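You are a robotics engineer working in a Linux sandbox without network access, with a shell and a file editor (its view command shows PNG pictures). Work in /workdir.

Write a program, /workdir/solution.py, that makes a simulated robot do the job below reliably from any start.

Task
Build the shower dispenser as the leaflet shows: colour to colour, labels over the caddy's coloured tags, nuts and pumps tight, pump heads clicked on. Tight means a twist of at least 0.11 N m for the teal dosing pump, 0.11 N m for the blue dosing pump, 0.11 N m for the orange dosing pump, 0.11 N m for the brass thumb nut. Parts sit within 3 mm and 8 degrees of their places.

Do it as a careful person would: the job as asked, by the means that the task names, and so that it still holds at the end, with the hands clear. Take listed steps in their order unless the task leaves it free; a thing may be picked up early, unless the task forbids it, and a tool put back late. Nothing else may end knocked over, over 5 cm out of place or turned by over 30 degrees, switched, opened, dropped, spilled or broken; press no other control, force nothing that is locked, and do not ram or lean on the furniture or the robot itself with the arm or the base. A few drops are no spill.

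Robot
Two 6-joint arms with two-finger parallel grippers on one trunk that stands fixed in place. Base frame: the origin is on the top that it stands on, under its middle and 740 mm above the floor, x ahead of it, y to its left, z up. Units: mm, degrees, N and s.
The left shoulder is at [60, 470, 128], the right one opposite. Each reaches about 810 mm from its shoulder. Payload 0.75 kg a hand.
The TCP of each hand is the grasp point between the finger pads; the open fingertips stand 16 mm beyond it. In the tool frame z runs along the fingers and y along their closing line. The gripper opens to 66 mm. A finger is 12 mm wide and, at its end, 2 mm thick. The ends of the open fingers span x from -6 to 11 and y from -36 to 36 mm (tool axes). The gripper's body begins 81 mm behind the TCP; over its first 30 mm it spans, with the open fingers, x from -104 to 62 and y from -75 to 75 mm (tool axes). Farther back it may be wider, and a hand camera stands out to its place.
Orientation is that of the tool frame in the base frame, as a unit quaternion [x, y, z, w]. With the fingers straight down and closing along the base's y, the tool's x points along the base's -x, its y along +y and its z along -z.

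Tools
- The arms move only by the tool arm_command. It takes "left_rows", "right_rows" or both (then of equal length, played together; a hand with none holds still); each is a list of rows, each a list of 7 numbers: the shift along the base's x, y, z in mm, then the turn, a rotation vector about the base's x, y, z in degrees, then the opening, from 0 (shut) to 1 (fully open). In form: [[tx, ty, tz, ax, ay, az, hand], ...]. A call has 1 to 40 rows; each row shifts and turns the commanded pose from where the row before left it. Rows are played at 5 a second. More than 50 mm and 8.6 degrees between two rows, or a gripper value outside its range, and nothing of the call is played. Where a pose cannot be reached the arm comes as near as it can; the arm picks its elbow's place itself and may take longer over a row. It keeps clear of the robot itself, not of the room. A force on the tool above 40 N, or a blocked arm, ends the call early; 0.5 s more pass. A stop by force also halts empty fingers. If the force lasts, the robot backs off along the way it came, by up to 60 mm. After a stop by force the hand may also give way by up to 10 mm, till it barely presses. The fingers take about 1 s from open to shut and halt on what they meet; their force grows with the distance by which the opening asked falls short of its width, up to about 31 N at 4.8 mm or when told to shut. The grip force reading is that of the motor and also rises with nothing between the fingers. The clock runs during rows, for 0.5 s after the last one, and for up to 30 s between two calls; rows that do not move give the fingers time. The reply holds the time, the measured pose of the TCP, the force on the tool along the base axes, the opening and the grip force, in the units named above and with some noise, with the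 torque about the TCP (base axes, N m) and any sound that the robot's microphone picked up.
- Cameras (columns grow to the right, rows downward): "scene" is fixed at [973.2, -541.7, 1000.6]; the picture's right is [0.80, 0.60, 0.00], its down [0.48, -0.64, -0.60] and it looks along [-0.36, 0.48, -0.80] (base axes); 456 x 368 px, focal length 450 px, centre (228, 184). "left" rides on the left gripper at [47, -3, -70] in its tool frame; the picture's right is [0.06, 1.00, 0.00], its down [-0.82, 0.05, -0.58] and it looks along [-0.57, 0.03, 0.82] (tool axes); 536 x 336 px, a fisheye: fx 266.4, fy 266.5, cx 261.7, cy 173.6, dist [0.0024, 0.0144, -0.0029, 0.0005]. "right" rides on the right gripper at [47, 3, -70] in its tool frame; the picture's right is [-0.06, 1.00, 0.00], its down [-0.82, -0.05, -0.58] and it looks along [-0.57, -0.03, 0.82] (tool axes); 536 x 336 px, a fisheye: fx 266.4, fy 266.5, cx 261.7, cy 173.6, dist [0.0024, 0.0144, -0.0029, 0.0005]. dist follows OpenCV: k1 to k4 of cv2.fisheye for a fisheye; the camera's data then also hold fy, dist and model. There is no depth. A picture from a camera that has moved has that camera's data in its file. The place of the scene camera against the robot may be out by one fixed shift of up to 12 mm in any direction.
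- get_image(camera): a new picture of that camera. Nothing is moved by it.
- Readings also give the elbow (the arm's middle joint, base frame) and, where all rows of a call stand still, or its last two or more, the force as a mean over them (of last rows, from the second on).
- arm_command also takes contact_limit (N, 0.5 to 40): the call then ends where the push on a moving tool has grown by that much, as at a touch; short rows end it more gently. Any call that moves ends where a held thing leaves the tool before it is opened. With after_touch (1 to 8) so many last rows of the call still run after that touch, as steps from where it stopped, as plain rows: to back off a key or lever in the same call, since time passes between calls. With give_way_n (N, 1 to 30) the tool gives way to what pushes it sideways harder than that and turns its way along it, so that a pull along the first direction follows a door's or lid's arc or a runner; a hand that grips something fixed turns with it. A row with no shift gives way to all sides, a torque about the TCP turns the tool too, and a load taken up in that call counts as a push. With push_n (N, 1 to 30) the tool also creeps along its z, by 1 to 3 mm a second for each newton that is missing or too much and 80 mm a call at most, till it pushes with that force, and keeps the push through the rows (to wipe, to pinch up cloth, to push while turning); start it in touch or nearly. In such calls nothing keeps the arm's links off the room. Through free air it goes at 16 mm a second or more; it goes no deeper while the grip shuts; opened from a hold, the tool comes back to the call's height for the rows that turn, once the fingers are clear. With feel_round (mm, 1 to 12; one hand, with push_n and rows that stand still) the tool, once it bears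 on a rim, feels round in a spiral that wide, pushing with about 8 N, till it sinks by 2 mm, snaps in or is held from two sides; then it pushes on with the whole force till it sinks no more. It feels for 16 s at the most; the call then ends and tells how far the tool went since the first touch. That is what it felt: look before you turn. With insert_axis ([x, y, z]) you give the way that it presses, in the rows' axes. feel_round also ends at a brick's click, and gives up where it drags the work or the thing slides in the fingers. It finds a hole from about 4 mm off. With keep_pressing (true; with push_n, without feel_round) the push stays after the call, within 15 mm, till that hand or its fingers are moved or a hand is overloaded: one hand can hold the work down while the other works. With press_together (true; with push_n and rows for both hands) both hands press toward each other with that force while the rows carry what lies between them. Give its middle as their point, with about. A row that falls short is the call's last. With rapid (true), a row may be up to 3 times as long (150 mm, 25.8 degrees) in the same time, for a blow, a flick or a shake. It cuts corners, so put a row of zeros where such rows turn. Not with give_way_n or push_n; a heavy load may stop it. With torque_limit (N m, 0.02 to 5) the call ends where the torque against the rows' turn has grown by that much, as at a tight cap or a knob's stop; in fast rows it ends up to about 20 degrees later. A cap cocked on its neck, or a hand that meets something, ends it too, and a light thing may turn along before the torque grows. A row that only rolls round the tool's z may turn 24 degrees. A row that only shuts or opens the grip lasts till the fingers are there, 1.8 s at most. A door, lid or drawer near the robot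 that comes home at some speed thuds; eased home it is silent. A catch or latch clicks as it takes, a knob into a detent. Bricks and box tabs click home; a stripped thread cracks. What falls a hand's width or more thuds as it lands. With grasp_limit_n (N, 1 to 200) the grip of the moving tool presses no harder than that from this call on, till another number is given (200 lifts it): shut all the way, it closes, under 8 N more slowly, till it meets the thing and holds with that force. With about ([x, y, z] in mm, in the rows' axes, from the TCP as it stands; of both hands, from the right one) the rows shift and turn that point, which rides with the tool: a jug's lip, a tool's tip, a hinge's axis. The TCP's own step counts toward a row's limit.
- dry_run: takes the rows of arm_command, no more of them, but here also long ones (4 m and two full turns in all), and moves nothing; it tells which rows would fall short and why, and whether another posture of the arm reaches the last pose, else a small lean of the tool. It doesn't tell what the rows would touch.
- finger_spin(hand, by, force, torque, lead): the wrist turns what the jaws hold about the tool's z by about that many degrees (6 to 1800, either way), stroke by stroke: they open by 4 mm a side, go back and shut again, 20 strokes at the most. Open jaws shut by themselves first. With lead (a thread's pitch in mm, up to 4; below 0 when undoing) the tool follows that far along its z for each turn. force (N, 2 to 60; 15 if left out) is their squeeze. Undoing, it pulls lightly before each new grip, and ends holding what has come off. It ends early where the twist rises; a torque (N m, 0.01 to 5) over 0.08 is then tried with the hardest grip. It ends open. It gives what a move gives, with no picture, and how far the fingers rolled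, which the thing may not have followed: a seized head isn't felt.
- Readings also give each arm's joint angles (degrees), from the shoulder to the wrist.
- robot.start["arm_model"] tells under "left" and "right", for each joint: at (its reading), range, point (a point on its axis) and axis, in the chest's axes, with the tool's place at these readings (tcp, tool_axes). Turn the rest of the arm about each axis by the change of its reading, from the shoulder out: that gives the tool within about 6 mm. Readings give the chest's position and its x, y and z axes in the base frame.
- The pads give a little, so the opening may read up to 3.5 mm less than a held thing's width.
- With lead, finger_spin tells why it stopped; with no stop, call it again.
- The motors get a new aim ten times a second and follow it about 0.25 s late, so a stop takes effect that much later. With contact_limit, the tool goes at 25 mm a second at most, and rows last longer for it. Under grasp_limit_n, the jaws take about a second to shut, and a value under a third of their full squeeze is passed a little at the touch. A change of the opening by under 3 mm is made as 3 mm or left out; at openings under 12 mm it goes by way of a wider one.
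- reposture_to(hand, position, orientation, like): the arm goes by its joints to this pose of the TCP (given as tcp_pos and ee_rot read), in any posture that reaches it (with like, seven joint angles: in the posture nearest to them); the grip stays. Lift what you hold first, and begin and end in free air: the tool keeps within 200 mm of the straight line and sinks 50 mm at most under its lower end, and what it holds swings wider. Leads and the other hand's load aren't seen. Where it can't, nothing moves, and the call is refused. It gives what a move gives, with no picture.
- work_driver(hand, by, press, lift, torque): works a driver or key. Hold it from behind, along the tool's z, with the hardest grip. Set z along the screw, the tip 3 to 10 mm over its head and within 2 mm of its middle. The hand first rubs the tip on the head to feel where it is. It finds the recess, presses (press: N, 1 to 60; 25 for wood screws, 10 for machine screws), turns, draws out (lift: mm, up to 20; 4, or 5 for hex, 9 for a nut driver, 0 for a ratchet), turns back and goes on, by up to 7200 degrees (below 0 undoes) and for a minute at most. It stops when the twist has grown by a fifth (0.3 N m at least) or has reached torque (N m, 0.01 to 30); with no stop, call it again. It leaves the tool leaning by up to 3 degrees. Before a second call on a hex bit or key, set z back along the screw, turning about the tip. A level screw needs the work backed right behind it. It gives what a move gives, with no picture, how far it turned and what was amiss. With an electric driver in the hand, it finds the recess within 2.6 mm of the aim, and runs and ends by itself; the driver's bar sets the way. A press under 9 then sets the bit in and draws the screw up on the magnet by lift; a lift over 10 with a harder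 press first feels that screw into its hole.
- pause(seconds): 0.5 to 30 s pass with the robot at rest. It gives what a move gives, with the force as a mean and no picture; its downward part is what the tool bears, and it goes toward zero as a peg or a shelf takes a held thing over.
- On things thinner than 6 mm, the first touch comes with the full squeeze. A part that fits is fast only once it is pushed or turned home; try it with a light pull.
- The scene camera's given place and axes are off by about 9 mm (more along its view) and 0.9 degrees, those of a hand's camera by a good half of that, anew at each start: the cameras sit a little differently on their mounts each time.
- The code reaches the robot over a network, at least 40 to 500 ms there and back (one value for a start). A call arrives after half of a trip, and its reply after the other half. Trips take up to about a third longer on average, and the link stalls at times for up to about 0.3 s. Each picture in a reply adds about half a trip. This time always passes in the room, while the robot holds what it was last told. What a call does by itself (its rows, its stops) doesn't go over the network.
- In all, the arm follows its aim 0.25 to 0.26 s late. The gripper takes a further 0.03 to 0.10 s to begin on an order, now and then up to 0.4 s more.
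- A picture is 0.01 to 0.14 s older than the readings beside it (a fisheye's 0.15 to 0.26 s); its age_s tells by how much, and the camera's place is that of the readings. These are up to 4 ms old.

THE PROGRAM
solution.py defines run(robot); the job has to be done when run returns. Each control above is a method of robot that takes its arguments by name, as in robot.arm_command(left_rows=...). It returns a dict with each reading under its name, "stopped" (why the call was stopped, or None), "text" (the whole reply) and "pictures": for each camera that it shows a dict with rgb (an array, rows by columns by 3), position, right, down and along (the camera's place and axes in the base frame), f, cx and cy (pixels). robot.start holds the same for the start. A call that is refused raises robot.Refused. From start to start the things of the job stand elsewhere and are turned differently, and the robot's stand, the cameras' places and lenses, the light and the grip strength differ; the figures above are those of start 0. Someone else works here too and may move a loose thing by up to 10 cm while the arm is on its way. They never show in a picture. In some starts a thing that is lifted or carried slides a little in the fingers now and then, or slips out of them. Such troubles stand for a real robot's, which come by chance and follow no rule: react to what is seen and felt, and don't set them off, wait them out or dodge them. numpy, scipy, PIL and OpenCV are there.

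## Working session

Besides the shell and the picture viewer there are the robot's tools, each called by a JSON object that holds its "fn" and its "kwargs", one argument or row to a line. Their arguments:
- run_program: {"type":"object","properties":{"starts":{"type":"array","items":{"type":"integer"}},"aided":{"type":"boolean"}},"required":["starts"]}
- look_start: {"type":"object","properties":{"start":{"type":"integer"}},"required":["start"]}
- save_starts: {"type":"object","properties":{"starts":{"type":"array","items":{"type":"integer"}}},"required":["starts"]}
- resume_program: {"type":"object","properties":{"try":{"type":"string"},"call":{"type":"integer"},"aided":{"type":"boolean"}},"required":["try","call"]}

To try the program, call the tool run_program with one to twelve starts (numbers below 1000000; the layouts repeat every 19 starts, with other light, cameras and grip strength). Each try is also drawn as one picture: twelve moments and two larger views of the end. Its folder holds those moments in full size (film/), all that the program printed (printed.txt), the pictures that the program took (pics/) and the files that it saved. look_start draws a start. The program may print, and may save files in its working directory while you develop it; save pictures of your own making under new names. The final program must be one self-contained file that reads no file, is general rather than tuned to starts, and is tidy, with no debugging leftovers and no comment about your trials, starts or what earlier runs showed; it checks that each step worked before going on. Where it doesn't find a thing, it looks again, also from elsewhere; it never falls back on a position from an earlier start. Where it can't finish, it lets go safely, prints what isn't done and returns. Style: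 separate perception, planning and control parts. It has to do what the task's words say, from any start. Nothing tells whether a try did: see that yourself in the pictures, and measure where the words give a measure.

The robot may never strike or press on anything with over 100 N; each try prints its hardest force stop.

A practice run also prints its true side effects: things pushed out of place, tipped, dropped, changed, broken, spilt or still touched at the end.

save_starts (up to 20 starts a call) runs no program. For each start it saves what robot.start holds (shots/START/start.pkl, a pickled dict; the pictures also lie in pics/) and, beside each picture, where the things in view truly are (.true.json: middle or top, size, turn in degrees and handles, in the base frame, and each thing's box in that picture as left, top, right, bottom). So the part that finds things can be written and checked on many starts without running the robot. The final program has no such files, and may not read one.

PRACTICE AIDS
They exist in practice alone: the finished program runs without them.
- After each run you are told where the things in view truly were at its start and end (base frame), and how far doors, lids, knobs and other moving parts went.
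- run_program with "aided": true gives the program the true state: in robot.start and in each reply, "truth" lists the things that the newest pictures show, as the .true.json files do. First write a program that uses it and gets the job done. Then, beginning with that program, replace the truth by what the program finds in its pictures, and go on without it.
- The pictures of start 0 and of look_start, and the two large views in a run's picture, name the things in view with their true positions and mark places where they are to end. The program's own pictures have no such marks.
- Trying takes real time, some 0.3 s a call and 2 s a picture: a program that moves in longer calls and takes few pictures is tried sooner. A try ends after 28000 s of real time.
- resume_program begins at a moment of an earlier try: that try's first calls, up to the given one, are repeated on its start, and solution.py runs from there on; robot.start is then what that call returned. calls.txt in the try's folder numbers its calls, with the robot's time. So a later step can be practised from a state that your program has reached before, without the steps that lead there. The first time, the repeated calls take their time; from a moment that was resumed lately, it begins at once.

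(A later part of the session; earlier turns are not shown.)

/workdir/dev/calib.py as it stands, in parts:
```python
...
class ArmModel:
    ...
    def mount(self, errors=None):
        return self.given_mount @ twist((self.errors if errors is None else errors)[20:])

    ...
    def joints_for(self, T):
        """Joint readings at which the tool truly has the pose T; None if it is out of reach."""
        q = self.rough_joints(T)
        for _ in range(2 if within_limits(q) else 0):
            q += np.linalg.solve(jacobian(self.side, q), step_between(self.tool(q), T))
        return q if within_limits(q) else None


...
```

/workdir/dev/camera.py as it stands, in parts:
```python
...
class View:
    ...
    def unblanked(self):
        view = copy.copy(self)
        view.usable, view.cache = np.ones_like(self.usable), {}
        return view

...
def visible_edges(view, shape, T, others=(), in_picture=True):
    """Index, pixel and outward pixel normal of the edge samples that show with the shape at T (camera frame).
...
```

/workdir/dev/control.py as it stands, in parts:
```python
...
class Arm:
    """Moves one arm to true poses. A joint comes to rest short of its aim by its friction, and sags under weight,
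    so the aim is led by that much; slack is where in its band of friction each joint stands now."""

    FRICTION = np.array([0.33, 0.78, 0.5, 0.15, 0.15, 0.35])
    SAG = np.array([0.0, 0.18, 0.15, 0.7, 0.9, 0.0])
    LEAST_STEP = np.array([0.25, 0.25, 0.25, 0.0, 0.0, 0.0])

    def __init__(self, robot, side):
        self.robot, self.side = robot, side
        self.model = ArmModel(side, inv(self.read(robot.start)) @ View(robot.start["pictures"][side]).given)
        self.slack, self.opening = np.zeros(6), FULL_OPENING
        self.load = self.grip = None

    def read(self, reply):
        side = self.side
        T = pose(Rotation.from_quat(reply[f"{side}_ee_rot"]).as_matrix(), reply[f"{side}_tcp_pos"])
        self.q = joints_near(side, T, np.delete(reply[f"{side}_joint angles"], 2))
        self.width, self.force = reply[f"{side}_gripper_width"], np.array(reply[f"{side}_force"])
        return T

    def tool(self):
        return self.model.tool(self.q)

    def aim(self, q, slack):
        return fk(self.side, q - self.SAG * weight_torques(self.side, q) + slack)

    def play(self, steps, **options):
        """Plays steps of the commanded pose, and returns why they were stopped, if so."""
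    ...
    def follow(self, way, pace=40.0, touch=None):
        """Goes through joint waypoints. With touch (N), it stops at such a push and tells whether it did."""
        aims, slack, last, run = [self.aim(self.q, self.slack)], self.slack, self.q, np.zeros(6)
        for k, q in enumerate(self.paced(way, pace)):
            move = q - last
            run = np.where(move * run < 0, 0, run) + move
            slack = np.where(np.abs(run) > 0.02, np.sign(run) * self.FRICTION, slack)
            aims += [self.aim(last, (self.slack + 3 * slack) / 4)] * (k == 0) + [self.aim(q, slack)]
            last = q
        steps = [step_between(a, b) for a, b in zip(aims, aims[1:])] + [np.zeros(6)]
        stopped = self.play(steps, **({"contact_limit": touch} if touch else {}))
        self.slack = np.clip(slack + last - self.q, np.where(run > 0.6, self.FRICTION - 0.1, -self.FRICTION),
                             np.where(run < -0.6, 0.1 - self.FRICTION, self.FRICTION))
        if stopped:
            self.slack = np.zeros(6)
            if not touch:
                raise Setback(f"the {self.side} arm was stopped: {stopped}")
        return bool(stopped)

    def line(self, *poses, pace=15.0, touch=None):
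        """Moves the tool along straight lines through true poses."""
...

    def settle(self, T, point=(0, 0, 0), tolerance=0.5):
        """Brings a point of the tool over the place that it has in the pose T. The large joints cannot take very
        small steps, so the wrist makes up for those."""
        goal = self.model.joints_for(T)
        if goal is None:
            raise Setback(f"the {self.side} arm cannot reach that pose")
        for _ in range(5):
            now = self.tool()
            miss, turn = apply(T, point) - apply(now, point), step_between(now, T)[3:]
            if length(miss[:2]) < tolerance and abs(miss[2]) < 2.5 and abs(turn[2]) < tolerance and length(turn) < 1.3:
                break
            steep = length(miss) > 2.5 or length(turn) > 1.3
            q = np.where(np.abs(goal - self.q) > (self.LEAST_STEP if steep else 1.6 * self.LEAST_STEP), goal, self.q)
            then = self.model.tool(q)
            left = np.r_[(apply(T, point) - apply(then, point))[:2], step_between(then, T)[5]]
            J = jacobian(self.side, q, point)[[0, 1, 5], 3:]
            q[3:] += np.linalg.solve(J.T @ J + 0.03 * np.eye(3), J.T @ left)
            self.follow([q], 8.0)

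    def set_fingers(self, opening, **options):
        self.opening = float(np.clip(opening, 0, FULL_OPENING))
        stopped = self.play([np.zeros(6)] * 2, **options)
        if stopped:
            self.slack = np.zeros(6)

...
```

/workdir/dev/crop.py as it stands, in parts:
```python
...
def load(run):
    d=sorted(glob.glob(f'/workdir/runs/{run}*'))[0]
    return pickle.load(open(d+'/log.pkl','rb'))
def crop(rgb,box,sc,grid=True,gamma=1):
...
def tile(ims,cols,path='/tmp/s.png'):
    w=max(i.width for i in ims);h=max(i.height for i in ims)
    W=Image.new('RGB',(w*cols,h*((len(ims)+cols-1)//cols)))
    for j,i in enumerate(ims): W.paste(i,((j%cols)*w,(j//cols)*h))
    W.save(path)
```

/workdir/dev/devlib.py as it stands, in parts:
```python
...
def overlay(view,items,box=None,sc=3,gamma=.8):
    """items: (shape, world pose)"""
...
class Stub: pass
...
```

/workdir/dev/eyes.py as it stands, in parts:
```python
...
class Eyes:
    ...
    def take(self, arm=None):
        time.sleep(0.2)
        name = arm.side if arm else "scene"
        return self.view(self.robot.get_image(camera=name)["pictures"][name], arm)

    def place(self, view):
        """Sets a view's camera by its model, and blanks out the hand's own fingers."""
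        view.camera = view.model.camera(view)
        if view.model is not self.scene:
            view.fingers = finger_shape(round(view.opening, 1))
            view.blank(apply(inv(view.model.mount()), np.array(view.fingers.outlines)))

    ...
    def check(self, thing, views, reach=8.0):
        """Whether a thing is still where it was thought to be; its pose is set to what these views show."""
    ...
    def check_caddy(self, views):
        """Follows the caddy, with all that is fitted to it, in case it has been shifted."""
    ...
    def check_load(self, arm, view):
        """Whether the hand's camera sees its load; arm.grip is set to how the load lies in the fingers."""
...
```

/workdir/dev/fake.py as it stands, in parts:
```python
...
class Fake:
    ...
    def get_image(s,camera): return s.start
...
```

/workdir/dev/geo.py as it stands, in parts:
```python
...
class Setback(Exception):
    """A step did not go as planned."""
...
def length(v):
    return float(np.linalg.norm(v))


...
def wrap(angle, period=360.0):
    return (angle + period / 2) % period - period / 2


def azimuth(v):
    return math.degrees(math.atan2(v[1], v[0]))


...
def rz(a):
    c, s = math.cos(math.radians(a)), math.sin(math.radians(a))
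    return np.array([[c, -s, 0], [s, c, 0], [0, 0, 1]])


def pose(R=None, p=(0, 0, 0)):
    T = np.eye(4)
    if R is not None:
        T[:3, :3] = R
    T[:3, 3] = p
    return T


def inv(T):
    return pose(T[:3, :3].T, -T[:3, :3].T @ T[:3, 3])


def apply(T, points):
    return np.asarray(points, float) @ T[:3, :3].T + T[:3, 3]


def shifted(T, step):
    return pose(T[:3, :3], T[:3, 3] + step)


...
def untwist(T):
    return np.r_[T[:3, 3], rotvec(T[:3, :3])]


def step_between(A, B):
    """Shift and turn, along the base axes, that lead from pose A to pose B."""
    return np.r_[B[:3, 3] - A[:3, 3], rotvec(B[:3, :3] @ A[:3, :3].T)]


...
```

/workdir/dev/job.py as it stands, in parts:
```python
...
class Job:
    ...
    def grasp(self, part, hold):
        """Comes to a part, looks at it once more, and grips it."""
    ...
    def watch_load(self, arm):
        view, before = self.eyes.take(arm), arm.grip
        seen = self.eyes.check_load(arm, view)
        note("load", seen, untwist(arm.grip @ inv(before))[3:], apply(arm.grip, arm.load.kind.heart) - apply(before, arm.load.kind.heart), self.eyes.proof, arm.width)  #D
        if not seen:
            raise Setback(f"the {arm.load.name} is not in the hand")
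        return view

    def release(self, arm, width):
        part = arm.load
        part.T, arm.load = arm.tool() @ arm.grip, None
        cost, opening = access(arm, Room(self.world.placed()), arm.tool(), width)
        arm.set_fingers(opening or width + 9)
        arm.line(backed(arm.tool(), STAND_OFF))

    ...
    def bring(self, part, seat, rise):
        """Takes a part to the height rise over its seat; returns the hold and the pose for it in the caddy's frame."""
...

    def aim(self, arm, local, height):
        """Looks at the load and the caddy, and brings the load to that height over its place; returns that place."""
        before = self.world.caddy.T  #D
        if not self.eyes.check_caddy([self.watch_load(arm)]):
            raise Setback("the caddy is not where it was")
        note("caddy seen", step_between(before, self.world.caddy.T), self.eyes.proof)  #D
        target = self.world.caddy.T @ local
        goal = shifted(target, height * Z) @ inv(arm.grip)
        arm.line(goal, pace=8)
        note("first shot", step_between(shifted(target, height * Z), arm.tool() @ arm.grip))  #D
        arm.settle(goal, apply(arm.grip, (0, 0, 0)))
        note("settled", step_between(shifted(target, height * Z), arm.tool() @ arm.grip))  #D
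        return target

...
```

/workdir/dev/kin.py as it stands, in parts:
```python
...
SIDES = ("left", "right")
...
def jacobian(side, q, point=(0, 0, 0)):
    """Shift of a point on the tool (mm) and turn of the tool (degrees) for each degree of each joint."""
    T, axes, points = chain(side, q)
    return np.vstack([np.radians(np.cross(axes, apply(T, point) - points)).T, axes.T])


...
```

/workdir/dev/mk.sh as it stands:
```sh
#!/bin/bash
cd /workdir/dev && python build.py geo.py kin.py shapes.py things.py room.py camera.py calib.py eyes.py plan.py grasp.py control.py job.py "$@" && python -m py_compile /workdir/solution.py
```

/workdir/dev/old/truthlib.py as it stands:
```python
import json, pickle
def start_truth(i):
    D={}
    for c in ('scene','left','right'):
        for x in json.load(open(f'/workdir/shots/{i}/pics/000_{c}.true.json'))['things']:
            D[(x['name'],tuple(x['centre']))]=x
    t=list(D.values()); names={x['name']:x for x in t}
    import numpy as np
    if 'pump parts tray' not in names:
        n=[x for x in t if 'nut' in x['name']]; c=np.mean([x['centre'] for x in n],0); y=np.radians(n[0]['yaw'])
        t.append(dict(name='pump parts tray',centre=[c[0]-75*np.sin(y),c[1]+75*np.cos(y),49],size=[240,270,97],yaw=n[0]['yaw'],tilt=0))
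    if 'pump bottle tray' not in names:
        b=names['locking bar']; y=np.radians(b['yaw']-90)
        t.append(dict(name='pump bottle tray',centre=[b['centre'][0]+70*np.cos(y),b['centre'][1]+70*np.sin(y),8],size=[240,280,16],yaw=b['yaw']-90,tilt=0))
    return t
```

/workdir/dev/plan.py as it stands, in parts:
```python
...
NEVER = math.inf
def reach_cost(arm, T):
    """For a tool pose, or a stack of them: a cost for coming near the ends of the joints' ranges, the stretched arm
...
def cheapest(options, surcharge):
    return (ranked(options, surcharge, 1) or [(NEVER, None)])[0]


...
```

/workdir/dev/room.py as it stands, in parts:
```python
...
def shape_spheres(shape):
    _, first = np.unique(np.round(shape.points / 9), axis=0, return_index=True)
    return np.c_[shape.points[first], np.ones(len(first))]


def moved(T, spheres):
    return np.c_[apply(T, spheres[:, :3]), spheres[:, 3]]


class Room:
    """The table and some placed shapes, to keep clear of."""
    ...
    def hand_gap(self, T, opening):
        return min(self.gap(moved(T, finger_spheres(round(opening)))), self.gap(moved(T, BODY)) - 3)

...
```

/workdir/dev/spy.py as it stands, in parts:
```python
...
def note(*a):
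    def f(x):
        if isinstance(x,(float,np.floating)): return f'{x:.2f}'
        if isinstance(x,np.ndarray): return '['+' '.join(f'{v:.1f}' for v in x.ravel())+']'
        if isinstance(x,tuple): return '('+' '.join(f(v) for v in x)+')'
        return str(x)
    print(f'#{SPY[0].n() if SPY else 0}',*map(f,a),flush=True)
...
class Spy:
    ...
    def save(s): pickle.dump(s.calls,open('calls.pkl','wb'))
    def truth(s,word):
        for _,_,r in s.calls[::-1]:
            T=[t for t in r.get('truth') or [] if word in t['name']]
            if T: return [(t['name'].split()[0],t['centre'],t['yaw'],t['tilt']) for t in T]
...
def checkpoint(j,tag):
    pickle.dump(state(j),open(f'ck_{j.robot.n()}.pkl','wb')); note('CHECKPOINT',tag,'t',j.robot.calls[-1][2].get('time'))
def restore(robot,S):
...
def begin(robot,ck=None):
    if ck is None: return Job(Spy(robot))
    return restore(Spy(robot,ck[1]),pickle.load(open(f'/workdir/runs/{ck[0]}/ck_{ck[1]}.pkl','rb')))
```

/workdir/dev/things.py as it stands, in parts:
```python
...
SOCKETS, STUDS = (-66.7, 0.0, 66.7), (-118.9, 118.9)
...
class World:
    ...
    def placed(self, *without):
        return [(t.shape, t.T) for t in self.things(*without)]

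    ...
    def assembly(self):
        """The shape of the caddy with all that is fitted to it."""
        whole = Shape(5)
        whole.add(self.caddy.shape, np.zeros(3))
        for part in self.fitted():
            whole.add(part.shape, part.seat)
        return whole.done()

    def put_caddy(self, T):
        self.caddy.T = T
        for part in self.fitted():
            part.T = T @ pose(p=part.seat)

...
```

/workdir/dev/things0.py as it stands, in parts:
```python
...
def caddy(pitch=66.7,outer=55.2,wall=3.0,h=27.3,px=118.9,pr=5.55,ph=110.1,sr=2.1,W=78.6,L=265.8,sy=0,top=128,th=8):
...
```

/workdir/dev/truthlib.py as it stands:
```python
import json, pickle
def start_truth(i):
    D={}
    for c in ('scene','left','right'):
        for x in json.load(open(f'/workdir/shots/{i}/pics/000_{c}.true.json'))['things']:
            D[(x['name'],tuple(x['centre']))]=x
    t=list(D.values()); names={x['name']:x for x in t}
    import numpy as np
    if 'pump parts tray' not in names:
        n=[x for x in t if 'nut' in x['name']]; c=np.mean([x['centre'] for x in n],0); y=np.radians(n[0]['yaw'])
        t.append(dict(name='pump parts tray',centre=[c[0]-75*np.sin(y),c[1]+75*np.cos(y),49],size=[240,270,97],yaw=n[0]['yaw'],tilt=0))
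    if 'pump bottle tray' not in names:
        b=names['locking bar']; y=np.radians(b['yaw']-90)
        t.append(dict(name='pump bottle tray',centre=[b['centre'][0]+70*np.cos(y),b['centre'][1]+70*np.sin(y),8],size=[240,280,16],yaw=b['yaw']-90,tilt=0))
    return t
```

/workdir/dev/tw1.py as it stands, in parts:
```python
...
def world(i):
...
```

```bash
cd /workdir/dev; python - <<'E'
import re
s=open('control.py').read()
s=s.replace("""    FRICTION = np.array([0.33, 0.78, 0.5, 0.15, 0.15, 0.35])""","""    FRICTION = np.array([0.3, 0.7, 0.45, 0.08, 0.06, 0.24])""")
s=s.replace("""    LEAST_STEP = np.array([0.25, 0.25, 0.25, 0.0, 0.0, 0.0])""","""    LEAST_STEP = np.array([0.25, 0.25, 0.4, 0.0, 0.0, 0.0])""")
s=s.replace("slack = np.where(np.abs(run) > 0.02, np.sign(run) * self.FRICTION, slack)","slack = np.where(np.abs(run) > 0.05 + 0.3 * self.LEAST_STEP, np.sign(run) * self.FRICTION, slack)")
a=s.index("    def settle("); b=s.index("    def set_fingers")
s=s[:a]+'''    def shift(self, step, **options):
        return self.line(shifted(self.tool(), step), **options)

    def settle(self, T, point=(0, 0, 0), tolerance=0.7):
        """Brings a point of the tool over the place that it has in the pose T. The large joints cannot take very
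        small steps, so the wrist makes up for those."""
        goal = self.model.joints_for(T)
        if goal is None:
            raise Setback(f"the {self.side} arm cannot reach that pose")
        for k in range(10):
            now = self.tool()
            miss, turn = apply(T, point) - apply(now, point), step_between(now, T)[3:]
            steep = abs(miss[2]) > 2 or length(turn[:2]) > 1.5 or length(miss[:2]) > 4
            if not steep and max(length(miss[:2]), abs(turn[2])) < tolerance * (1 + 0.08 * k):
                break
            q = np.where(np.abs(goal - self.q) > self.LEAST_STEP, goal, self.q) if steep else self.q.copy()
            then = self.model.tool(q)
            left = np.r_[(apply(T, point) - apply(then, point))[:2], step_between(then, T)[5]]
            J = jacobian(self.side, q, point)[[0, 1, 5], 3:]
            q[3:] += (1.0 if steep else 0.7) * np.linalg.solve(J.T @ J + 0.03 * np.eye(3), J.T @ left)
            self.follow([q], 8.0)
        self.tries = k  #D

'''+s[b:]
open('control.py','w').write(s)
s=open('spy.py').read()
s+='''
def rel(j,word,fresh=True):
    """truth of things in the true caddy frame"""
    if fresh: j.robot.get_image(camera='scene')
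    c=j.robot.truth('caddy')[0]; C=pose(rz(c[2]),(c[1][0],c[1][1],0))
    if C[:3,0]@j.world.caddy.T[:3,0]<0: C=C@pose(rz(180))
    return ' | '.join(f"{n} {apply(inv(C),p).round(1)} yaw {wrap(y-azimuth(C[:,0])):.1f} tilt {t}" for n,p,y,t in j.robot.truth(word) or [] if length(apply(inv(C),p)[:2]/(140,45))<1)+f' || caddy {np.round(c[1][:2],1)} {c[2]}'
builtins.rel=rel
'''
open('spy.py','w').write(s)
s=open('job.py').read()
a=s.index("    def aim(self, arm, local, height):")
s=s[:a]+'''    def aim(self, arm, local, height, tip=(0, 0, 0)):
        """Looks at the load and the caddy, and brings the load to that height over its place; returns that place."""
        before = self.world.caddy.T  #D
        if not self.eyes.check_caddy([self.watch_load(arm)]):
            raise Setback("the caddy is not where it was")
        note("caddy seen", step_between(before, self.world.caddy.T), self.eyes.proof)  #D
        target = self.world.caddy.T @ local
        goal = shifted(target, height * Z) @ inv(arm.grip)
        if length(step_between(arm.tool(), goal)[:3]) > 5:
            arm.line(goal, pace=8)
        arm.settle(goal, apply(arm.grip, tip))
        note("settled", arm.tries, step_between(shifted(target, height * Z), arm.tool() @ arm.grip))  #D
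        return target

    def lower(self, arm, target, height):
        """Lets the load straight down to that height over its place; returns the height that it got to."""
        arm.shift((target[2, 3] + height - (arm.tool() @ arm.grip)[2, 3]) * Z, pace=6)
        note("lowered to", height, step_between(target, arm.tool() @ arm.grip), arm.force)  #D
        return (arm.tool() @ arm.grip)[2, 3] - target[2, 3]

    def insert(self, part, seat, rise, entry, press=4.0, tip=(0, 0, 0)):
        hold, local = self.bring(part, seat, rise)
        arm = hold.arm
        self.aim(arm, local, entry + 12, tip)
        for _ in range(4):
            target = self.aim(arm, local, entry + 4, tip)
            note(rel(self, part.name.replace(" bottle", " pump bottle").split()[-1]))  #D
            if self.lower(arm, target, entry - 9) < entry - 4:
                break
            note("stuck", rel(self, part.name.replace(" bottle", " pump bottle").split()[-1]))  #D
            arm.line(shifted(target, (entry + 8) * Z) @ inv(arm.grip), pace=6)
        else:
            raise Setback(f"the {part.name} does not go in")
        self.lower(arm, target, -press)
        self.let_go(hold, seat)

    def let_go(self, hold, seat):
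        arm, part = hold.arm, hold.arm.load
        self.release(arm, hold.grasp.width)
        part.seat = np.array(seat, float)
        self.world.put_caddy(self.world.caddy.T)
        view = self.eyes.take(arm)
        self.eyes.check_caddy([view])
        before = part.T  #D
        self.eyes.check(part, [view])
        note("sits", step_between(before, part.T), self.eyes.proof)  #D
'''
open('job.py','w').write(s)
E
cat > m_b.py <<'E'
from spy import *
def run(robot):
    j=begin(robot,('010_start15',89)); w=j.world
    try:
        for b in w.bottles[1:]:
            j.insert(b,(w.socket[b.paint],0,8),40,19.3); note(rel(j,'bottle')); checkpoint(j,b.name)
        j.insert(w.bar,(0,0,110),35,20); note(rel(j,'bar')); checkpoint(j,'bar')
    except Exception: traceback.print_exc(file=__import__('sys').stdout)
    finally: j.robot.save()
E
./mk.sh spy.py m_b.py
```

```text
(no output)
```

{"fn": "resume_program", "kwargs": {
  "try": "010_start15",
  "call": 89,
  "aided": true
}}

```text
start 15: the program ran to its end; ended at 370 s after 73 calls; force stops 0; side effects: caddy bar is still touched; picture: runs/012_start15/film.png
truly, at the start (base frame, mm): dispenser caddy middle [462.0, 9.0, 64.0], turned 96.0 degrees; teal pump bottle middle [603.0, -302.0, 65.0], turned 92.0 degrees; blue pump bottle middle [521.0, -305.0, 65.0], turned 92.0 degrees; orange pump bottle middle [439.0, -307.0, 65.0], turned 92.0 degrees; locking bar middle [537.0, -424.0, 19.0], turned -178.0 degrees; teal dosing pump middle [458.0, 434.0, 15.0], turned -99.0 degrees; teal pump head middle [517.0, 251.0, 13.0], turned 92.0 degrees; blue dosing pump middle [373.0, 343.0, 15.0], turned 24.0 degrees; blue pump head middle [514.0, 317.0, 13.0], turned 92.0 degrees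; orange dosing pump middle [677.0, 321.0, 15.0], turned 171.0 degrees; orange pump head middle [526.0, 398.0, 13.0], turned -67.0 degrees; brass thumb nut middle [585.0, 280.0, 12.0], turned 92.0 degrees; brass thumb nut middle [583.0, 360.0, 12.0], turned 92.0 degrees; dispenser leaflet middle [189.0, 14.0, 133.0], turned 95.0 degrees; pump parts tray middle [509.0, 317.0, 49.0], turned 92.0 degrees; pump bottle tray middle [534.0, -354.0, 8.0], turned 92.0 degrees
truly, at the end (base frame, mm): dispenser caddy middle [370.0, 40.0, 64.0], turned 102.0 degrees; teal pump bottle middle [383.0, -25.0, 70.0], turned 102.0 degrees; blue pump bottle middle [371.0, 39.0, 70.0], turned 101.0 degrees; orange pump bottle middle [357.0, 104.0, 70.0], turned 102.0 degrees; locking bar middle [371.0, 38.0, 148.0], turned 101.0 degrees; teal dosing pump middle [458.0, 434.0, 15.0], turned -99.0 degrees; teal pump head middle [517.0, 251.0, 13.0], turned 92.0 degrees; blue dosing pump middle [373.0, 343.0, 15.0], turned 24.0 degrees; blue pump head middle [514.0, 317.0, 13.0], turned 92.0 degrees; orange dosing pump middle [677.0, 321.0, 15.0], turned 171.0 degrees; orange pump head middle [526.0, 398.0, 13.0], turned -67.0 degrees; brass thumb nut middle [585.0, 280.0, 12.0], turned 92.0 degrees; brass thumb nut middle [583.0, 360.0, 12.0], turned 92.0 degrees; dispenser leaflet middle [189.0, 14.0, 133.0], turned 95.0 degrees; pump parts tray middle [509.0, 317.0, 49.0], turned 92.0 degrees; pump bottle tray middle [534.0, -354.0, 8.0], turned 92.0 degrees

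#106 caddy seen [0.3 -0.6 -0.1 0.2 0.1 -0.0] 0.51
#115 settled 8 [-0.5 -0.9 1.0 -0.3 -0.0 0.1]
#116 load True [0.0 -0.1 -0.1] [0.0 0.0 -0.2] (0.65 0.66) 21.60
#116 caddy seen [-0.1 -0.5 -0.4 -0.0 -0.1 0.1] 0.50
#124 settled 7 [-0.2 0.3 -0.9 0.1 -0.1 0.1]
#125 teal [-66.3   0.8  70. ] yaw 0.0 tilt 0 | blue [-1.   0.2 91. ] yaw 0.0 tilt 0 || caddy [370.  40.] 102.0
#126 lowered to 10.30 [-0.3 0.3 12.2 0.2 -0.1 -0.0] [7.1 10.8 2.0]
#127 lowered to -4.00 [-0.0 1.6 1.9 0.7 -0.5 0.4] [3.1 5.5 1.4]
#130 sits [0.0 -0.1 0.8 -0.1 -0.0 -0.2] 0.48
#131 teal [-66.3   0.8  70. ] yaw 0.0 tilt 0 | blue [-1.2 -0.8 70. ] yaw -1.0 tilt 0 || caddy [370.  40.] 102.0
#131 CHECKPOINT blue bottle t None
#131 plan orange bottle 9.20 inf
#133 seen [-0.2 -0.2 0.2 0.1 0.0 1.0] 0.54
#135 arrived [-0.9 0.7 -0.1 0.3 0.2 0.3]
#137 gripped [-0.2 0.6 -1.5 0.2 0.2 0.3] 22.80 24
#139 load True [-0.6 -0.3 -0.1] [0.2 0.5 -1.3] (0.58 0.71) 22.80
#141 load True [-0.0 -0.1 -0.1] [-0.3 0.1 0.1] (0.60 0.78) 22.80
#141 caddy seen [-0.1 -0.7 -0.3 0.3 0.1 0.1] 0.26
#144 settled 2 [-0.4 -0.6 0.9 -0.0 0.0 0.1]
#145 load True [-0.1 0.0 0.1] [0.0 -0.0 0.1] (0.59 0.79) 22.80
#145 caddy seen [-0.3 0.2 0.3 -0.1 -0.0 -0.0] 0.33
#146 settled 0 [0.6 -0.1 0.4 0.2 -0.0 0.0]
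#147 teal [-66.3   0.8  70. ] yaw 0.0 tilt 0 | blue [-1.2 -0.8 70. ] yaw -1.0 tilt 0 | orange [64.1 -1.4 93. ] yaw 0.0 tilt 0 || caddy [370.  40.] 102.0
#148 lowered to 10.30 [0.6 -0.2 9.2 0.0 0.1 -0.2] [6.3 11.0 2.5]
#149 lowered to -4.00 [0.6 1.3 0.8 0.5 -0.1 -0.2] [5.2 9.8 3.2]
#152 sits [-0.3 0.3 0.6 0.2 0.2 0.2] 0.49
#153 teal [-66.3   0.8  70. ] yaw 0.0 tilt 0 | blue [-1.2 -0.8 70. ] yaw -1.0 tilt 0 | orange [65.3 -0.6 70. ] yaw 0.0 tilt 0 || caddy [370.  40.] 102.0
#153 CHECKPOINT orange bottle t None
#153 plan locking bar 11.33 inf
#155 seen [0.6 1.2 1.0 0.9 0.6 -0.1] 0.46
#157 arrived [0.9 -0.2 0.8 0.4 -0.4 -0.0]
#158 gripped [0.6 -0.2 0.7 0.4 -0.4 0.1] 43.20 44
#160 load True [-0.7 0.2 -0.3] [0.5 -0.1 1.1] (0.59 0.90) 43.20
#162 load True [0.9 0.5 0.4] [-0.9 0.1 2.7] (0.70 0.83) 43.20
Traceback (most recent call last):
  File "solution.py", line 1994, in run
    j.insert(w.bar,(0,0,110),35,20); note(rel(j,'bar')); checkpoint(j,'bar')
    ~~~~~~~~^^^^^^^^^^^^^^^^^^^^^^^
  File "solution.py", line 1909, in insert
    self.aim(arm, local, entry + 12, tip)
    ~~~~~~~~^^^^^^^^^^^^^^^^^^^^^^^^^^^^^
  File "solution.py", line 1890, in aim
    raise Setback("the caddy is not where it was")
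<run_path>.Setback: the caddy is not where it was
```

```bash
cd /workdir/dev; ls ../runs/012_start15 ../runs/012_start15/pics | tail -30; cat crop.py
```

```text
132_right.json
132_right.png
143_right.json
143_right.png
153_scene.json
153_scene.png
158_right.json
158_right.png
159_scene.json
159_scene.png
161_right.json
161_right.png
167_right.json
167_right.png
170_right.json
170_right.png
174_right.json
174_right.png
176_scene.json
176_scene.png
181_right.json
181_right.png
182_scene.json
182_scene.png
184_right.json
184_right.png
189_right.json
189_right.png
192_right.json
192_right.png
import sys, pickle, glob
from PIL import Image, ImageDraw
import numpy as np
def load(run):
    d=sorted(glob.glob(f'/workdir/runs/{run}*'))[0]
    return pickle.load(open(d+'/log.pkl','rb'))
def crop(rgb,box,sc,grid=True,gamma=1):
    x0,y0,x1,y1=box
    a=(255*(rgb/255.)**gamma).astype('uint8')
    im=Image.fromarray(a).crop(box).resize((int((x1-x0)*sc),int((y1-y0)*sc)),Image.BICUBIC)
    d=ImageDraw.Draw(im)
    if grid:
        for x in range((x0//20+1)*20,x1,20): d.line([((x-x0+.5)*sc,0),((x-x0+.5)*sc,6)],fill='red'); d.text(((x-x0)*sc,7),str(x),fill='red')
        for y in range((y0//20+1)*20,y1,20): d.line([(0,(y-y0+.5)*sc),(6,(y-y0+.5)*sc)],fill='red'); d.text((7,(y-y0)*sc),str(y),fill='red')
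    return im
def tile(ims,cols,path='/tmp/s.png'):
    w=max(i.width for i in ims);h=max(i.height for i in ims)
    W=Image.new('RGB',(w*cols,h*((len(ims)+cols-1)//cols)))
    for j,i in enumerate(ims): W.paste(i,((j%cols)*w,(j//cols)*h))
    W.save(path)
```

View /workdir/runs/012_start15/pics/192_right.png

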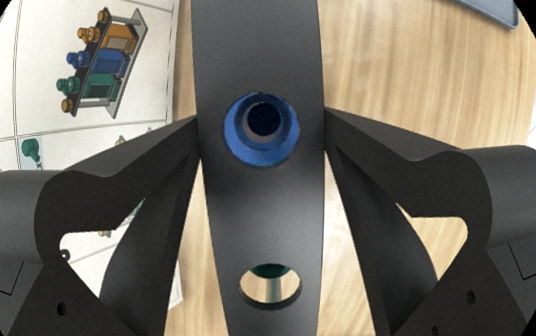

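```bash
cd /workdir/dev; tail -3 ../runs/012_start15/calls.txt; ls ../runs/012_start15 | grep ck; python - <<'E'
s=open('job.py').read()
s=s.replace('''        if not self.eyes.check_caddy([self.watch_load(arm)]):
            raise Setback("the caddy is not where it was")
''','''        view = self.watch_load(arm)
        if arm.load is not self.world.bar and not self.eyes.check_caddy([view]):
            raise Setback("the caddy is not where it was")
''')
s=s.replace('''        arm = hold.arm
        self.aim(arm, local, entry + 12, tip)
''','''        arm = hold.arm
        if part is self.world.bar:
            self.peek(arm)
        self.aim(arm, local, entry + 12, tip)
''')
s=s.replace('''    def lower(self''','''    def peek(self, arm):
        """Looks at the caddy past a load that hides it."""
        here, across = arm.tool(), self.world.caddy.T[:3, 1]
        room = Room(self.world.placed(arm.load))
        sides = [shifted(here, side * across) for side in (-45, 45)]
        views = []
        for T in sides:
            if reach_cost(arm, T) < NEVER and room.hand_gap(T, arm.width) > 10:
                arm.line(T)
                views.append(self.watch_load(arm))
                before = self.world.caddy.T  #D
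                self.eyes.check_caddy(views[-1:]); note("peek", step_between(before, self.world.caddy.T), self.eyes.proof)  #D
        if not self.eyes.check_caddy(views):
            raise Setback("the caddy is not where it was")
        arm.line(here)

    def lower(self''')
open('job.py','w').write(s)
E
cat > m_b.py <<'E'
from spy import *
def run(robot):
    j=begin(robot,('012_start15',153)); w=j.world
    try:
        j.insert(w.bar,(0,0,110),35,20); note(rel(j,'bar')); checkpoint(j,'bar')
        for nut,x in zip(w.nuts,STUDS):
            hold,local=j.bring(nut,(x,0,116),30); arm=hold.arm
            note(arm.side,hold.grasp.G[:3,2],arm.q)
            j.aim(arm,local,24); target=j.aim(arm,local,16); note(rel(j,'nut')); checkpoint(j,'nut over')
            for h in (12,9,6,3,0): j.lower(arm,target,h); note(rel(j,'nut'))
            j.let_go(hold,(x,0,116+8)); note(rel(j,'nut')); checkpoint(j,'nut on')
    except Exception: traceback.print_exc(file=__import__('sys').stdout)
    finally: j.robot.save()
E
./mk.sh spy.py m_b.py
```

```text
160 364.2 s get_image
161 369.6 s arm_command
162 370.0 s get_image
ck_131.pkl
ck_153.pkl
```

{"fn": "resume_program", "kwargs": {
  "try": "012_start15",
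  "call": 153,
  "aided": true
}}

```text
start 15: the program ran to its end; ended at 426 s after 38 calls; force stops 0; side effects: caddy nut1 is still touched; picture: runs/013_start15/film.png
truly, at the start (base frame, mm): dispenser caddy middle [462.0, 9.0, 64.0], turned 96.0 degrees; teal pump bottle middle [603.0, -302.0, 65.0], turned 92.0 degrees; blue pump bottle middle [521.0, -305.0, 65.0], turned 92.0 degrees; orange pump bottle middle [439.0, -307.0, 65.0], turned 92.0 degrees; locking bar middle [537.0, -424.0, 19.0], turned -178.0 degrees; teal dosing pump middle [458.0, 434.0, 15.0], turned -99.0 degrees; teal pump head middle [517.0, 251.0, 13.0], turned 92.0 degrees; blue dosing pump middle [373.0, 343.0, 15.0], turned 24.0 degrees; blue pump head middle [514.0, 317.0, 13.0], turned 92.0 degrees; orange dosing pump middle [677.0, 321.0, 15.0], turned 171.0 degrees; orange pump head middle [526.0, 398.0, 13.0], turned -67.0 degrees; brass thumb nut middle [585.0, 280.0, 12.0], turned 92.0 degrees; brass thumb nut middle [583.0, 360.0, 12.0], turned 92.0 degrees; dispenser leaflet middle [189.0, 14.0, 133.0], turned 95.0 degrees; pump parts tray middle [509.0, 317.0, 49.0], turned 92.0 degrees; pump bottle tray middle [534.0, -354.0, 8.0], turned 92.0 degrees
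truly, at the end (base frame, mm): dispenser caddy middle [370.0, 40.0, 64.0], turned 102.0 degrees; teal pump bottle middle [383.0, -25.0, 70.0], turned 102.0 degrees; blue pump bottle middle [371.0, 39.0, 70.0], turned 101.0 degrees; orange pump bottle middle [358.0, 104.0, 70.0], turned 102.0 degrees; locking bar middle [372.0, 40.0, 122.0], turned 101.0 degrees; teal dosing pump middle [458.0, 434.0, 15.0], turned -99.0 degrees; teal pump head middle [517.0, 251.0, 13.0], turned 92.0 degrees; blue dosing pump middle [373.0, 343.0, 15.0], turned 24.0 degrees; blue pump head middle [514.0, 317.0, 13.0], turned 92.0 degrees; orange dosing pump middle [677.0, 321.0, 15.0], turned 171.0 degrees; orange pump head middle [526.0, 398.0, 13.0], turned -67.0 degrees; brass thumb nut middle [585.0, 280.0, 12.0], turned 92.0 degrees; brass thumb nut middle [393.0, -76.0, 157.0], turned 119.0 degrees; dispenser leaflet middle [189.0, 14.0, 133.0], turned 95.0 degrees; pump bottle tray middle [534.0, -354.0, 8.0], turned 92.0 degrees; pump parts tray middle [509.0, 317.0, 49.0], turned 92.0 degrees
#153 plan locking bar 11.33 inf
#155 seen [0.4 0.8 0.8 0.7 0.5 -0.1] 0.45
#157 arrived [1.3 0.2 1.3 0.1 -0.4 0.0]
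#159 gripped [-0.7 -0.4 1.9 0.5 0.2 -0.0] 43.20 44
#161 load True [-0.1 -0.4 -0.2] [-1.3 -0.1 1.6] (0.59 0.86) 43.20
#164 load True [1.6 -1.0 0.6] [-0.9 0.0 1.3] (0.66 0.81) 43.20
#164 peek [0.6 0.3 -0.2 -0.0 0.2 -0.1] 0.33
#166 load True [0.1 -0.0 0.1] [0.2 0.0 0.1] (0.73 0.75) 43.20
#166 caddy seen [0.0 0.0 0.0 0.0 0.0 0.0] (0.73 0.75)
#168 settled 1 [0.5 -0.5 0.1 0.1 0.0 -0.1]
#169 load True [1.0 0.6 0.4] [0.0 0.1 -0.7] (0.70 0.85) 43.20
#169 caddy seen [0.0 0.0 0.0 0.0 0.0 0.0] (0.70 0.85)
#171 settled 1 [-0.5 -0.3 0.9 0.3 0.1 0.0]
#172 locking [ -1.2  -0.8 139. ] yaw -1.0 tilt 1 || caddy [370.  40.] 102.0
#173 lowered to 11 [0.2 0.9 14.5 0.7 -0.2 -0.0] [7.1 9.9 2.0]
#174 lowered to -4.00 [0.5 1.4 7.9 1.8 -0.5 -0.1] [3.1 1.3 11.2]
#177 sits [0.8 1.4 7.7 2.3 5.4 -0.2] 0.56
#178 locking [ -0.4  -2.  122. ] yaw -1.0 tilt 7 || caddy [370.  40.] 102.0
#178 CHECKPOINT bar t None
#178 plan first nut 12.59 inf
#181 seen [-0.6 -0.2 -0.1 -0.1 -0.0 -0.0] 0.69
#183 arrived [0.6 -1.2 0.4 -0.3 -0.2 -0.3]
#186 gripped [0.7 0.0 -0.6 -0.1 0.7 0.3] 24.80 25.60
#188 load True [-0.4 0.6 -0.7] [0.4 0.3 -1.2] (0.85 0.95) 24.80
#190 left [0.5 -0.5 -0.8] [66.4 36.8 56.6 -28.8 55.0 -143.2]
#191 load True [-0.2 -0.6 -0.5] [0.5 0.0 -0.8] (0.76 0.97) 24.80
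Traceback (most recent call last):
  File "solution.py", line 2015, in run
    j.aim(arm,local,24); target=j.aim(arm,local,16); note(rel(j,'nut')); checkpoint(j,'nut over')
    ~~~~~^^^^^^^^^^^^^^
  File "solution.py", line 1891, in aim
    raise Setback("the caddy is not where it was")
<run_path>.Setback: the caddy is not where it was
```

```bash
cd /workdir/dev; cat >> devlib.py <<'E'
import spy
def replay(d,ck):
    """job restored at checkpoint ck=(run,n); returns j, {call number: view} for the run d that was resumed there"""
    C=pickle.load(open(f'/workdir/runs/{d}/calls.pkl','rb')); r=Stub(); r.start=C[0][2]
    j=spy.restore(r,pickle.load(open(f'/workdir/runs/{ck[0]}/ck_{ck[1]}.pkl','rb'))); V={}
    base=int(open(f'/workdir/runs/{d}/calls.txt').read().split('\n')[-2].split()[0])-len(C)+1
    for n,(name,kw,rep) in enumerate(C):
        if n and name=='get_image':
            arm=dict(zip(SIDES,j.arms)).get(kw['camera']); v=V[n+base]=j.eyes.view(rep['pictures'][kw['camera']],arm); v.truth=rep.get('truth'); v.arm=arm; v.q=arm and arm.q.copy()
        elif 'left_tcp_pos' in rep:
            for a in j.arms: a.read(rep)
    return j,V
def raw(v,sc=1,box=None): return crop(v.rgb,box or (0,0,v.width,v.height),sc,False,.8)
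E
cat > tb5.py <<'E'
from devlib import *
j,V=replay('013_start15',('012_start15',153)); print(list(V))
w=j.world; a=j.arms[1]; ims=[]
a.load=w.bar; 
for n in (164,169):
    v=V[n]; a.q=v.q; T=w.caddy.T@pose(p=(0,0,140))
    G=inv(a.tool())@T
    if n==164:
        a.q=V[169].q; a.grip=inv(a.tool())@w.caddy.T@pose(p=(0,0,110+25)); a.q=v.q
    g=a.grip; print(j.eyes.check_load(a,v),j.eyes.proof,untwist(inv(g)@a.grip))
    ims.append(overlay(v.unblanked(),[(w.bar.shape,a.tool()@a.grip),(w.assembly(),w.caddy.T)],None,1.3))
ims+= [raw(V[177],1.3),raw(V[191],1.3)]
tile(ims,2)
E
python tb5.py
```

```text
[155, 161, 164, 166, 169, 172, 177, 178, 181, 188, 191]
True (np.float64(0.47268108597919656), np.float64(0.7096587168434955)) [-0.4 -1.3  6.4  0.3  0.4 -0.2]
True (np.float64(0.6846266018134637), np.float64(0.8339549153051861)) [-0.3 -0.1  1.2  1.  -1.3 -0. ]
```

View /tmp/s.png

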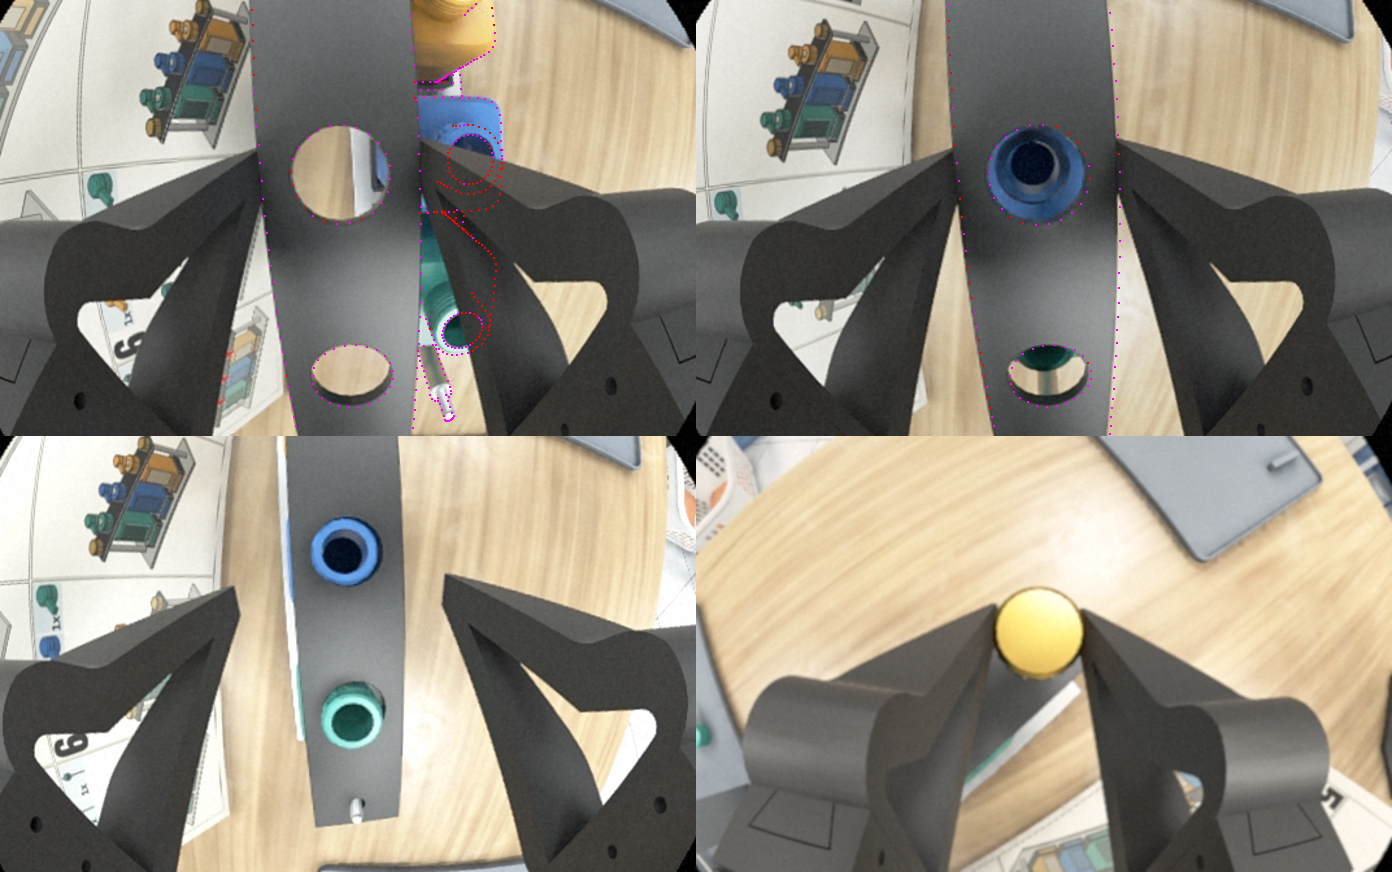

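```bash
cd /workdir/dev; python - <<'E'
s=open('plan.py').read()
s+='''

def lookout(arm, world, view, hover, points):
    """A tool pose near the hover from which the camera, past fingers and load, sees most of what lies round these
    points of the caddy."""
    whole, room = world.assembly(), Room(world.placed(arm.load))
    load = [(arm.load.shape, inv(arm.model.mount()) @ arm.grip)]
    worth = sum(np.exp(-np.linalg.norm(whole.points - point, axis=1) / 25) + 0.03 for point in points)

    def crowding(T):
        gap = min(room.hand_gap(T, arm.width), room.gap(moved(T @ arm.grip, shape_spheres(arm.load.shape))))
        return (0 if gap > 7 else NEVER), T

    options = []
    for far, heading, up in itertools.product((20, 40, 60), range(0, 360, 30), (0, 25, 50)):
        T = shifted(hover, far * rz(heading) @ X + up * Z)
        if reach_cost(arm, T) < NEVER:
            index = visible_edges(view, whole, inv(T @ arm.model.mount()) @ world.caddy.T, load)[0]
            options.append((math.hypot(far, up) / 50 + reach_cost(arm, T) / 40 - math.log(worth[index].sum() + 0.01), T))
    return cheapest(options, crowding)[1]
'''
open('plan.py','w').write(s)
s=open('control.py').read()
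s=s.replace('''    def set_fingers''','''    def stir(self, depth, radius, swing, point=(0, 0, 0)):
        """Goes down while the wrist takes a point of the tool round in small circles and swings it to and fro."""
        goal = self.model.joints_for(shifted(self.tool(), -depth * Z))
        if goal is None:
            raise Setback(f"the {self.side} arm cannot reach that pose")
        J = jacobian(self.side, self.q, point)[[0, 1, 5], 3:]
        wrist = np.linalg.solve(J.T @ J + 0.03 * np.eye(3), J.T)
        slack = np.where(np.abs(goal - self.q) > 0.3 * self.LEAST_STEP + 0.05, np.sign(goal - self.q) * self.FRICTION, self.slack)
        aims = [self.aim(self.q, self.slack)]
        for k in range(1, 39):
            size = min(1, k / 8, (38 - k) / 4)
            sway = size * np.array([radius * math.cos(0.5 * k), radius * math.sin(0.5 * k), swing * math.sin(1.1 * k)])
            aims.append(self.aim(self.q + (goal - self.q) * k / 38 + np.r_[0, 0, 0, wrist @ sway], slack))
        self.play([step_between(a, b) for a, b in zip(aims, aims[1:])] + [np.zeros(6)])
        self.slack = np.clip(slack + goal - self.q, -self.FRICTION, self.FRICTION)

    def set_fingers''')
open('control.py','w').write(s)
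s=open('job.py').read()
a=s.index("    def aim(self, arm, local, height"); b=s.index("    def lower(self")
s=s[:a]+'''    def aim(self, arm, local, height, points, tip=(0, 0, 0)):
        """Looks at the load and the caddy, and brings the load to that height over its place; returns that place."""
        view = self.watch_load(arm)
        stand = lookout(arm, self.world, view, shifted(self.world.caddy.T @ local, (height + 8) * Z) @ inv(arm.grip), points)
        if stand is None:
            raise Setback("the caddy cannot be seen from anywhere near")
        note("lookout", (stand[:3, 3] - (self.world.caddy.T @ local @ inv(arm.grip))[:3, 3]))  #D
        arm.line(stand)
        before = self.world.caddy.T  #D
        if not self.eyes.check_caddy([self.watch_load(arm)]):
            raise Setback("the caddy is not where it was")
        note("caddy seen", step_between(before, self.world.caddy.T), self.eyes.proof)  #D
        target = self.world.caddy.T @ local
        arm.line(shifted(target, (height + 8) * Z) @ inv(arm.grip))
        self.hover(arm, target, height, tip)
        return target

    def hover(self, arm, target, height, tip=(0, 0, 0)):
        goal = shifted(target, height * Z) @ inv(arm.grip)
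        arm.line(goal, pace=8)
        arm.settle(goal, apply(arm.grip, tip))
        note("settled", arm.tries, step_between(shifted(target, height * Z), arm.tool() @ arm.grip))  #D

'''+s[b:]
open('job.py','w').write(s)
E
cat > m_b.py <<'E'
from spy import *
def run(robot):
    j=begin(robot,('012_start15',153)); w=j.world
    try:
        hold,local=j.bring(w.bar,(0,0,110),35); arm=hold.arm
        for k in range(4):
            target=j.aim(arm,local,24,[(x,0,125) for x in STUDS]); j.watch_load(arm)
            arm.stir(12,1.5,1.0); j.watch_load(arm); note('stirred',step_between(target,arm.tool()@arm.grip),arm.force)
            j.lower(arm,target,6); j.watch_load(arm); e=step_between(target,arm.tool()@arm.grip); note('low',e,rel(j,'bar'))
            if e[2]+119*abs(((arm.tool()@arm.grip)[2,0]))<14: break
            arm.shift(24*Z)
        j.lower(arm,target,-1); j.let_go(hold,(0,0,110))
        note(rel(j,'bar')); checkpoint(j,'bar')
        for nut,x in zip(w.nuts,STUDS):
            hold,local=j.bring(nut,(x,0,116),30); arm=hold.arm
            note(arm.side,hold.grasp.G[:3,2],arm.q)
            target=j.aim(arm,local,16,[(x,0,125)]); note(rel(j,'nut')); checkpoint(j,'nut over')
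            for h in (10,6,2): j.lower(arm,target,h); note(rel(j,'nut'))
            j.let_go(hold,(x,0,116+8)); note(rel(j,'nut')); checkpoint(j,'nut on')
    except Exception: traceback.print_exc(file=__import__('sys').stdout)
    finally: j.robot.save()
E
./mk.sh spy.py m_b.py
```

```text
(no output)
```

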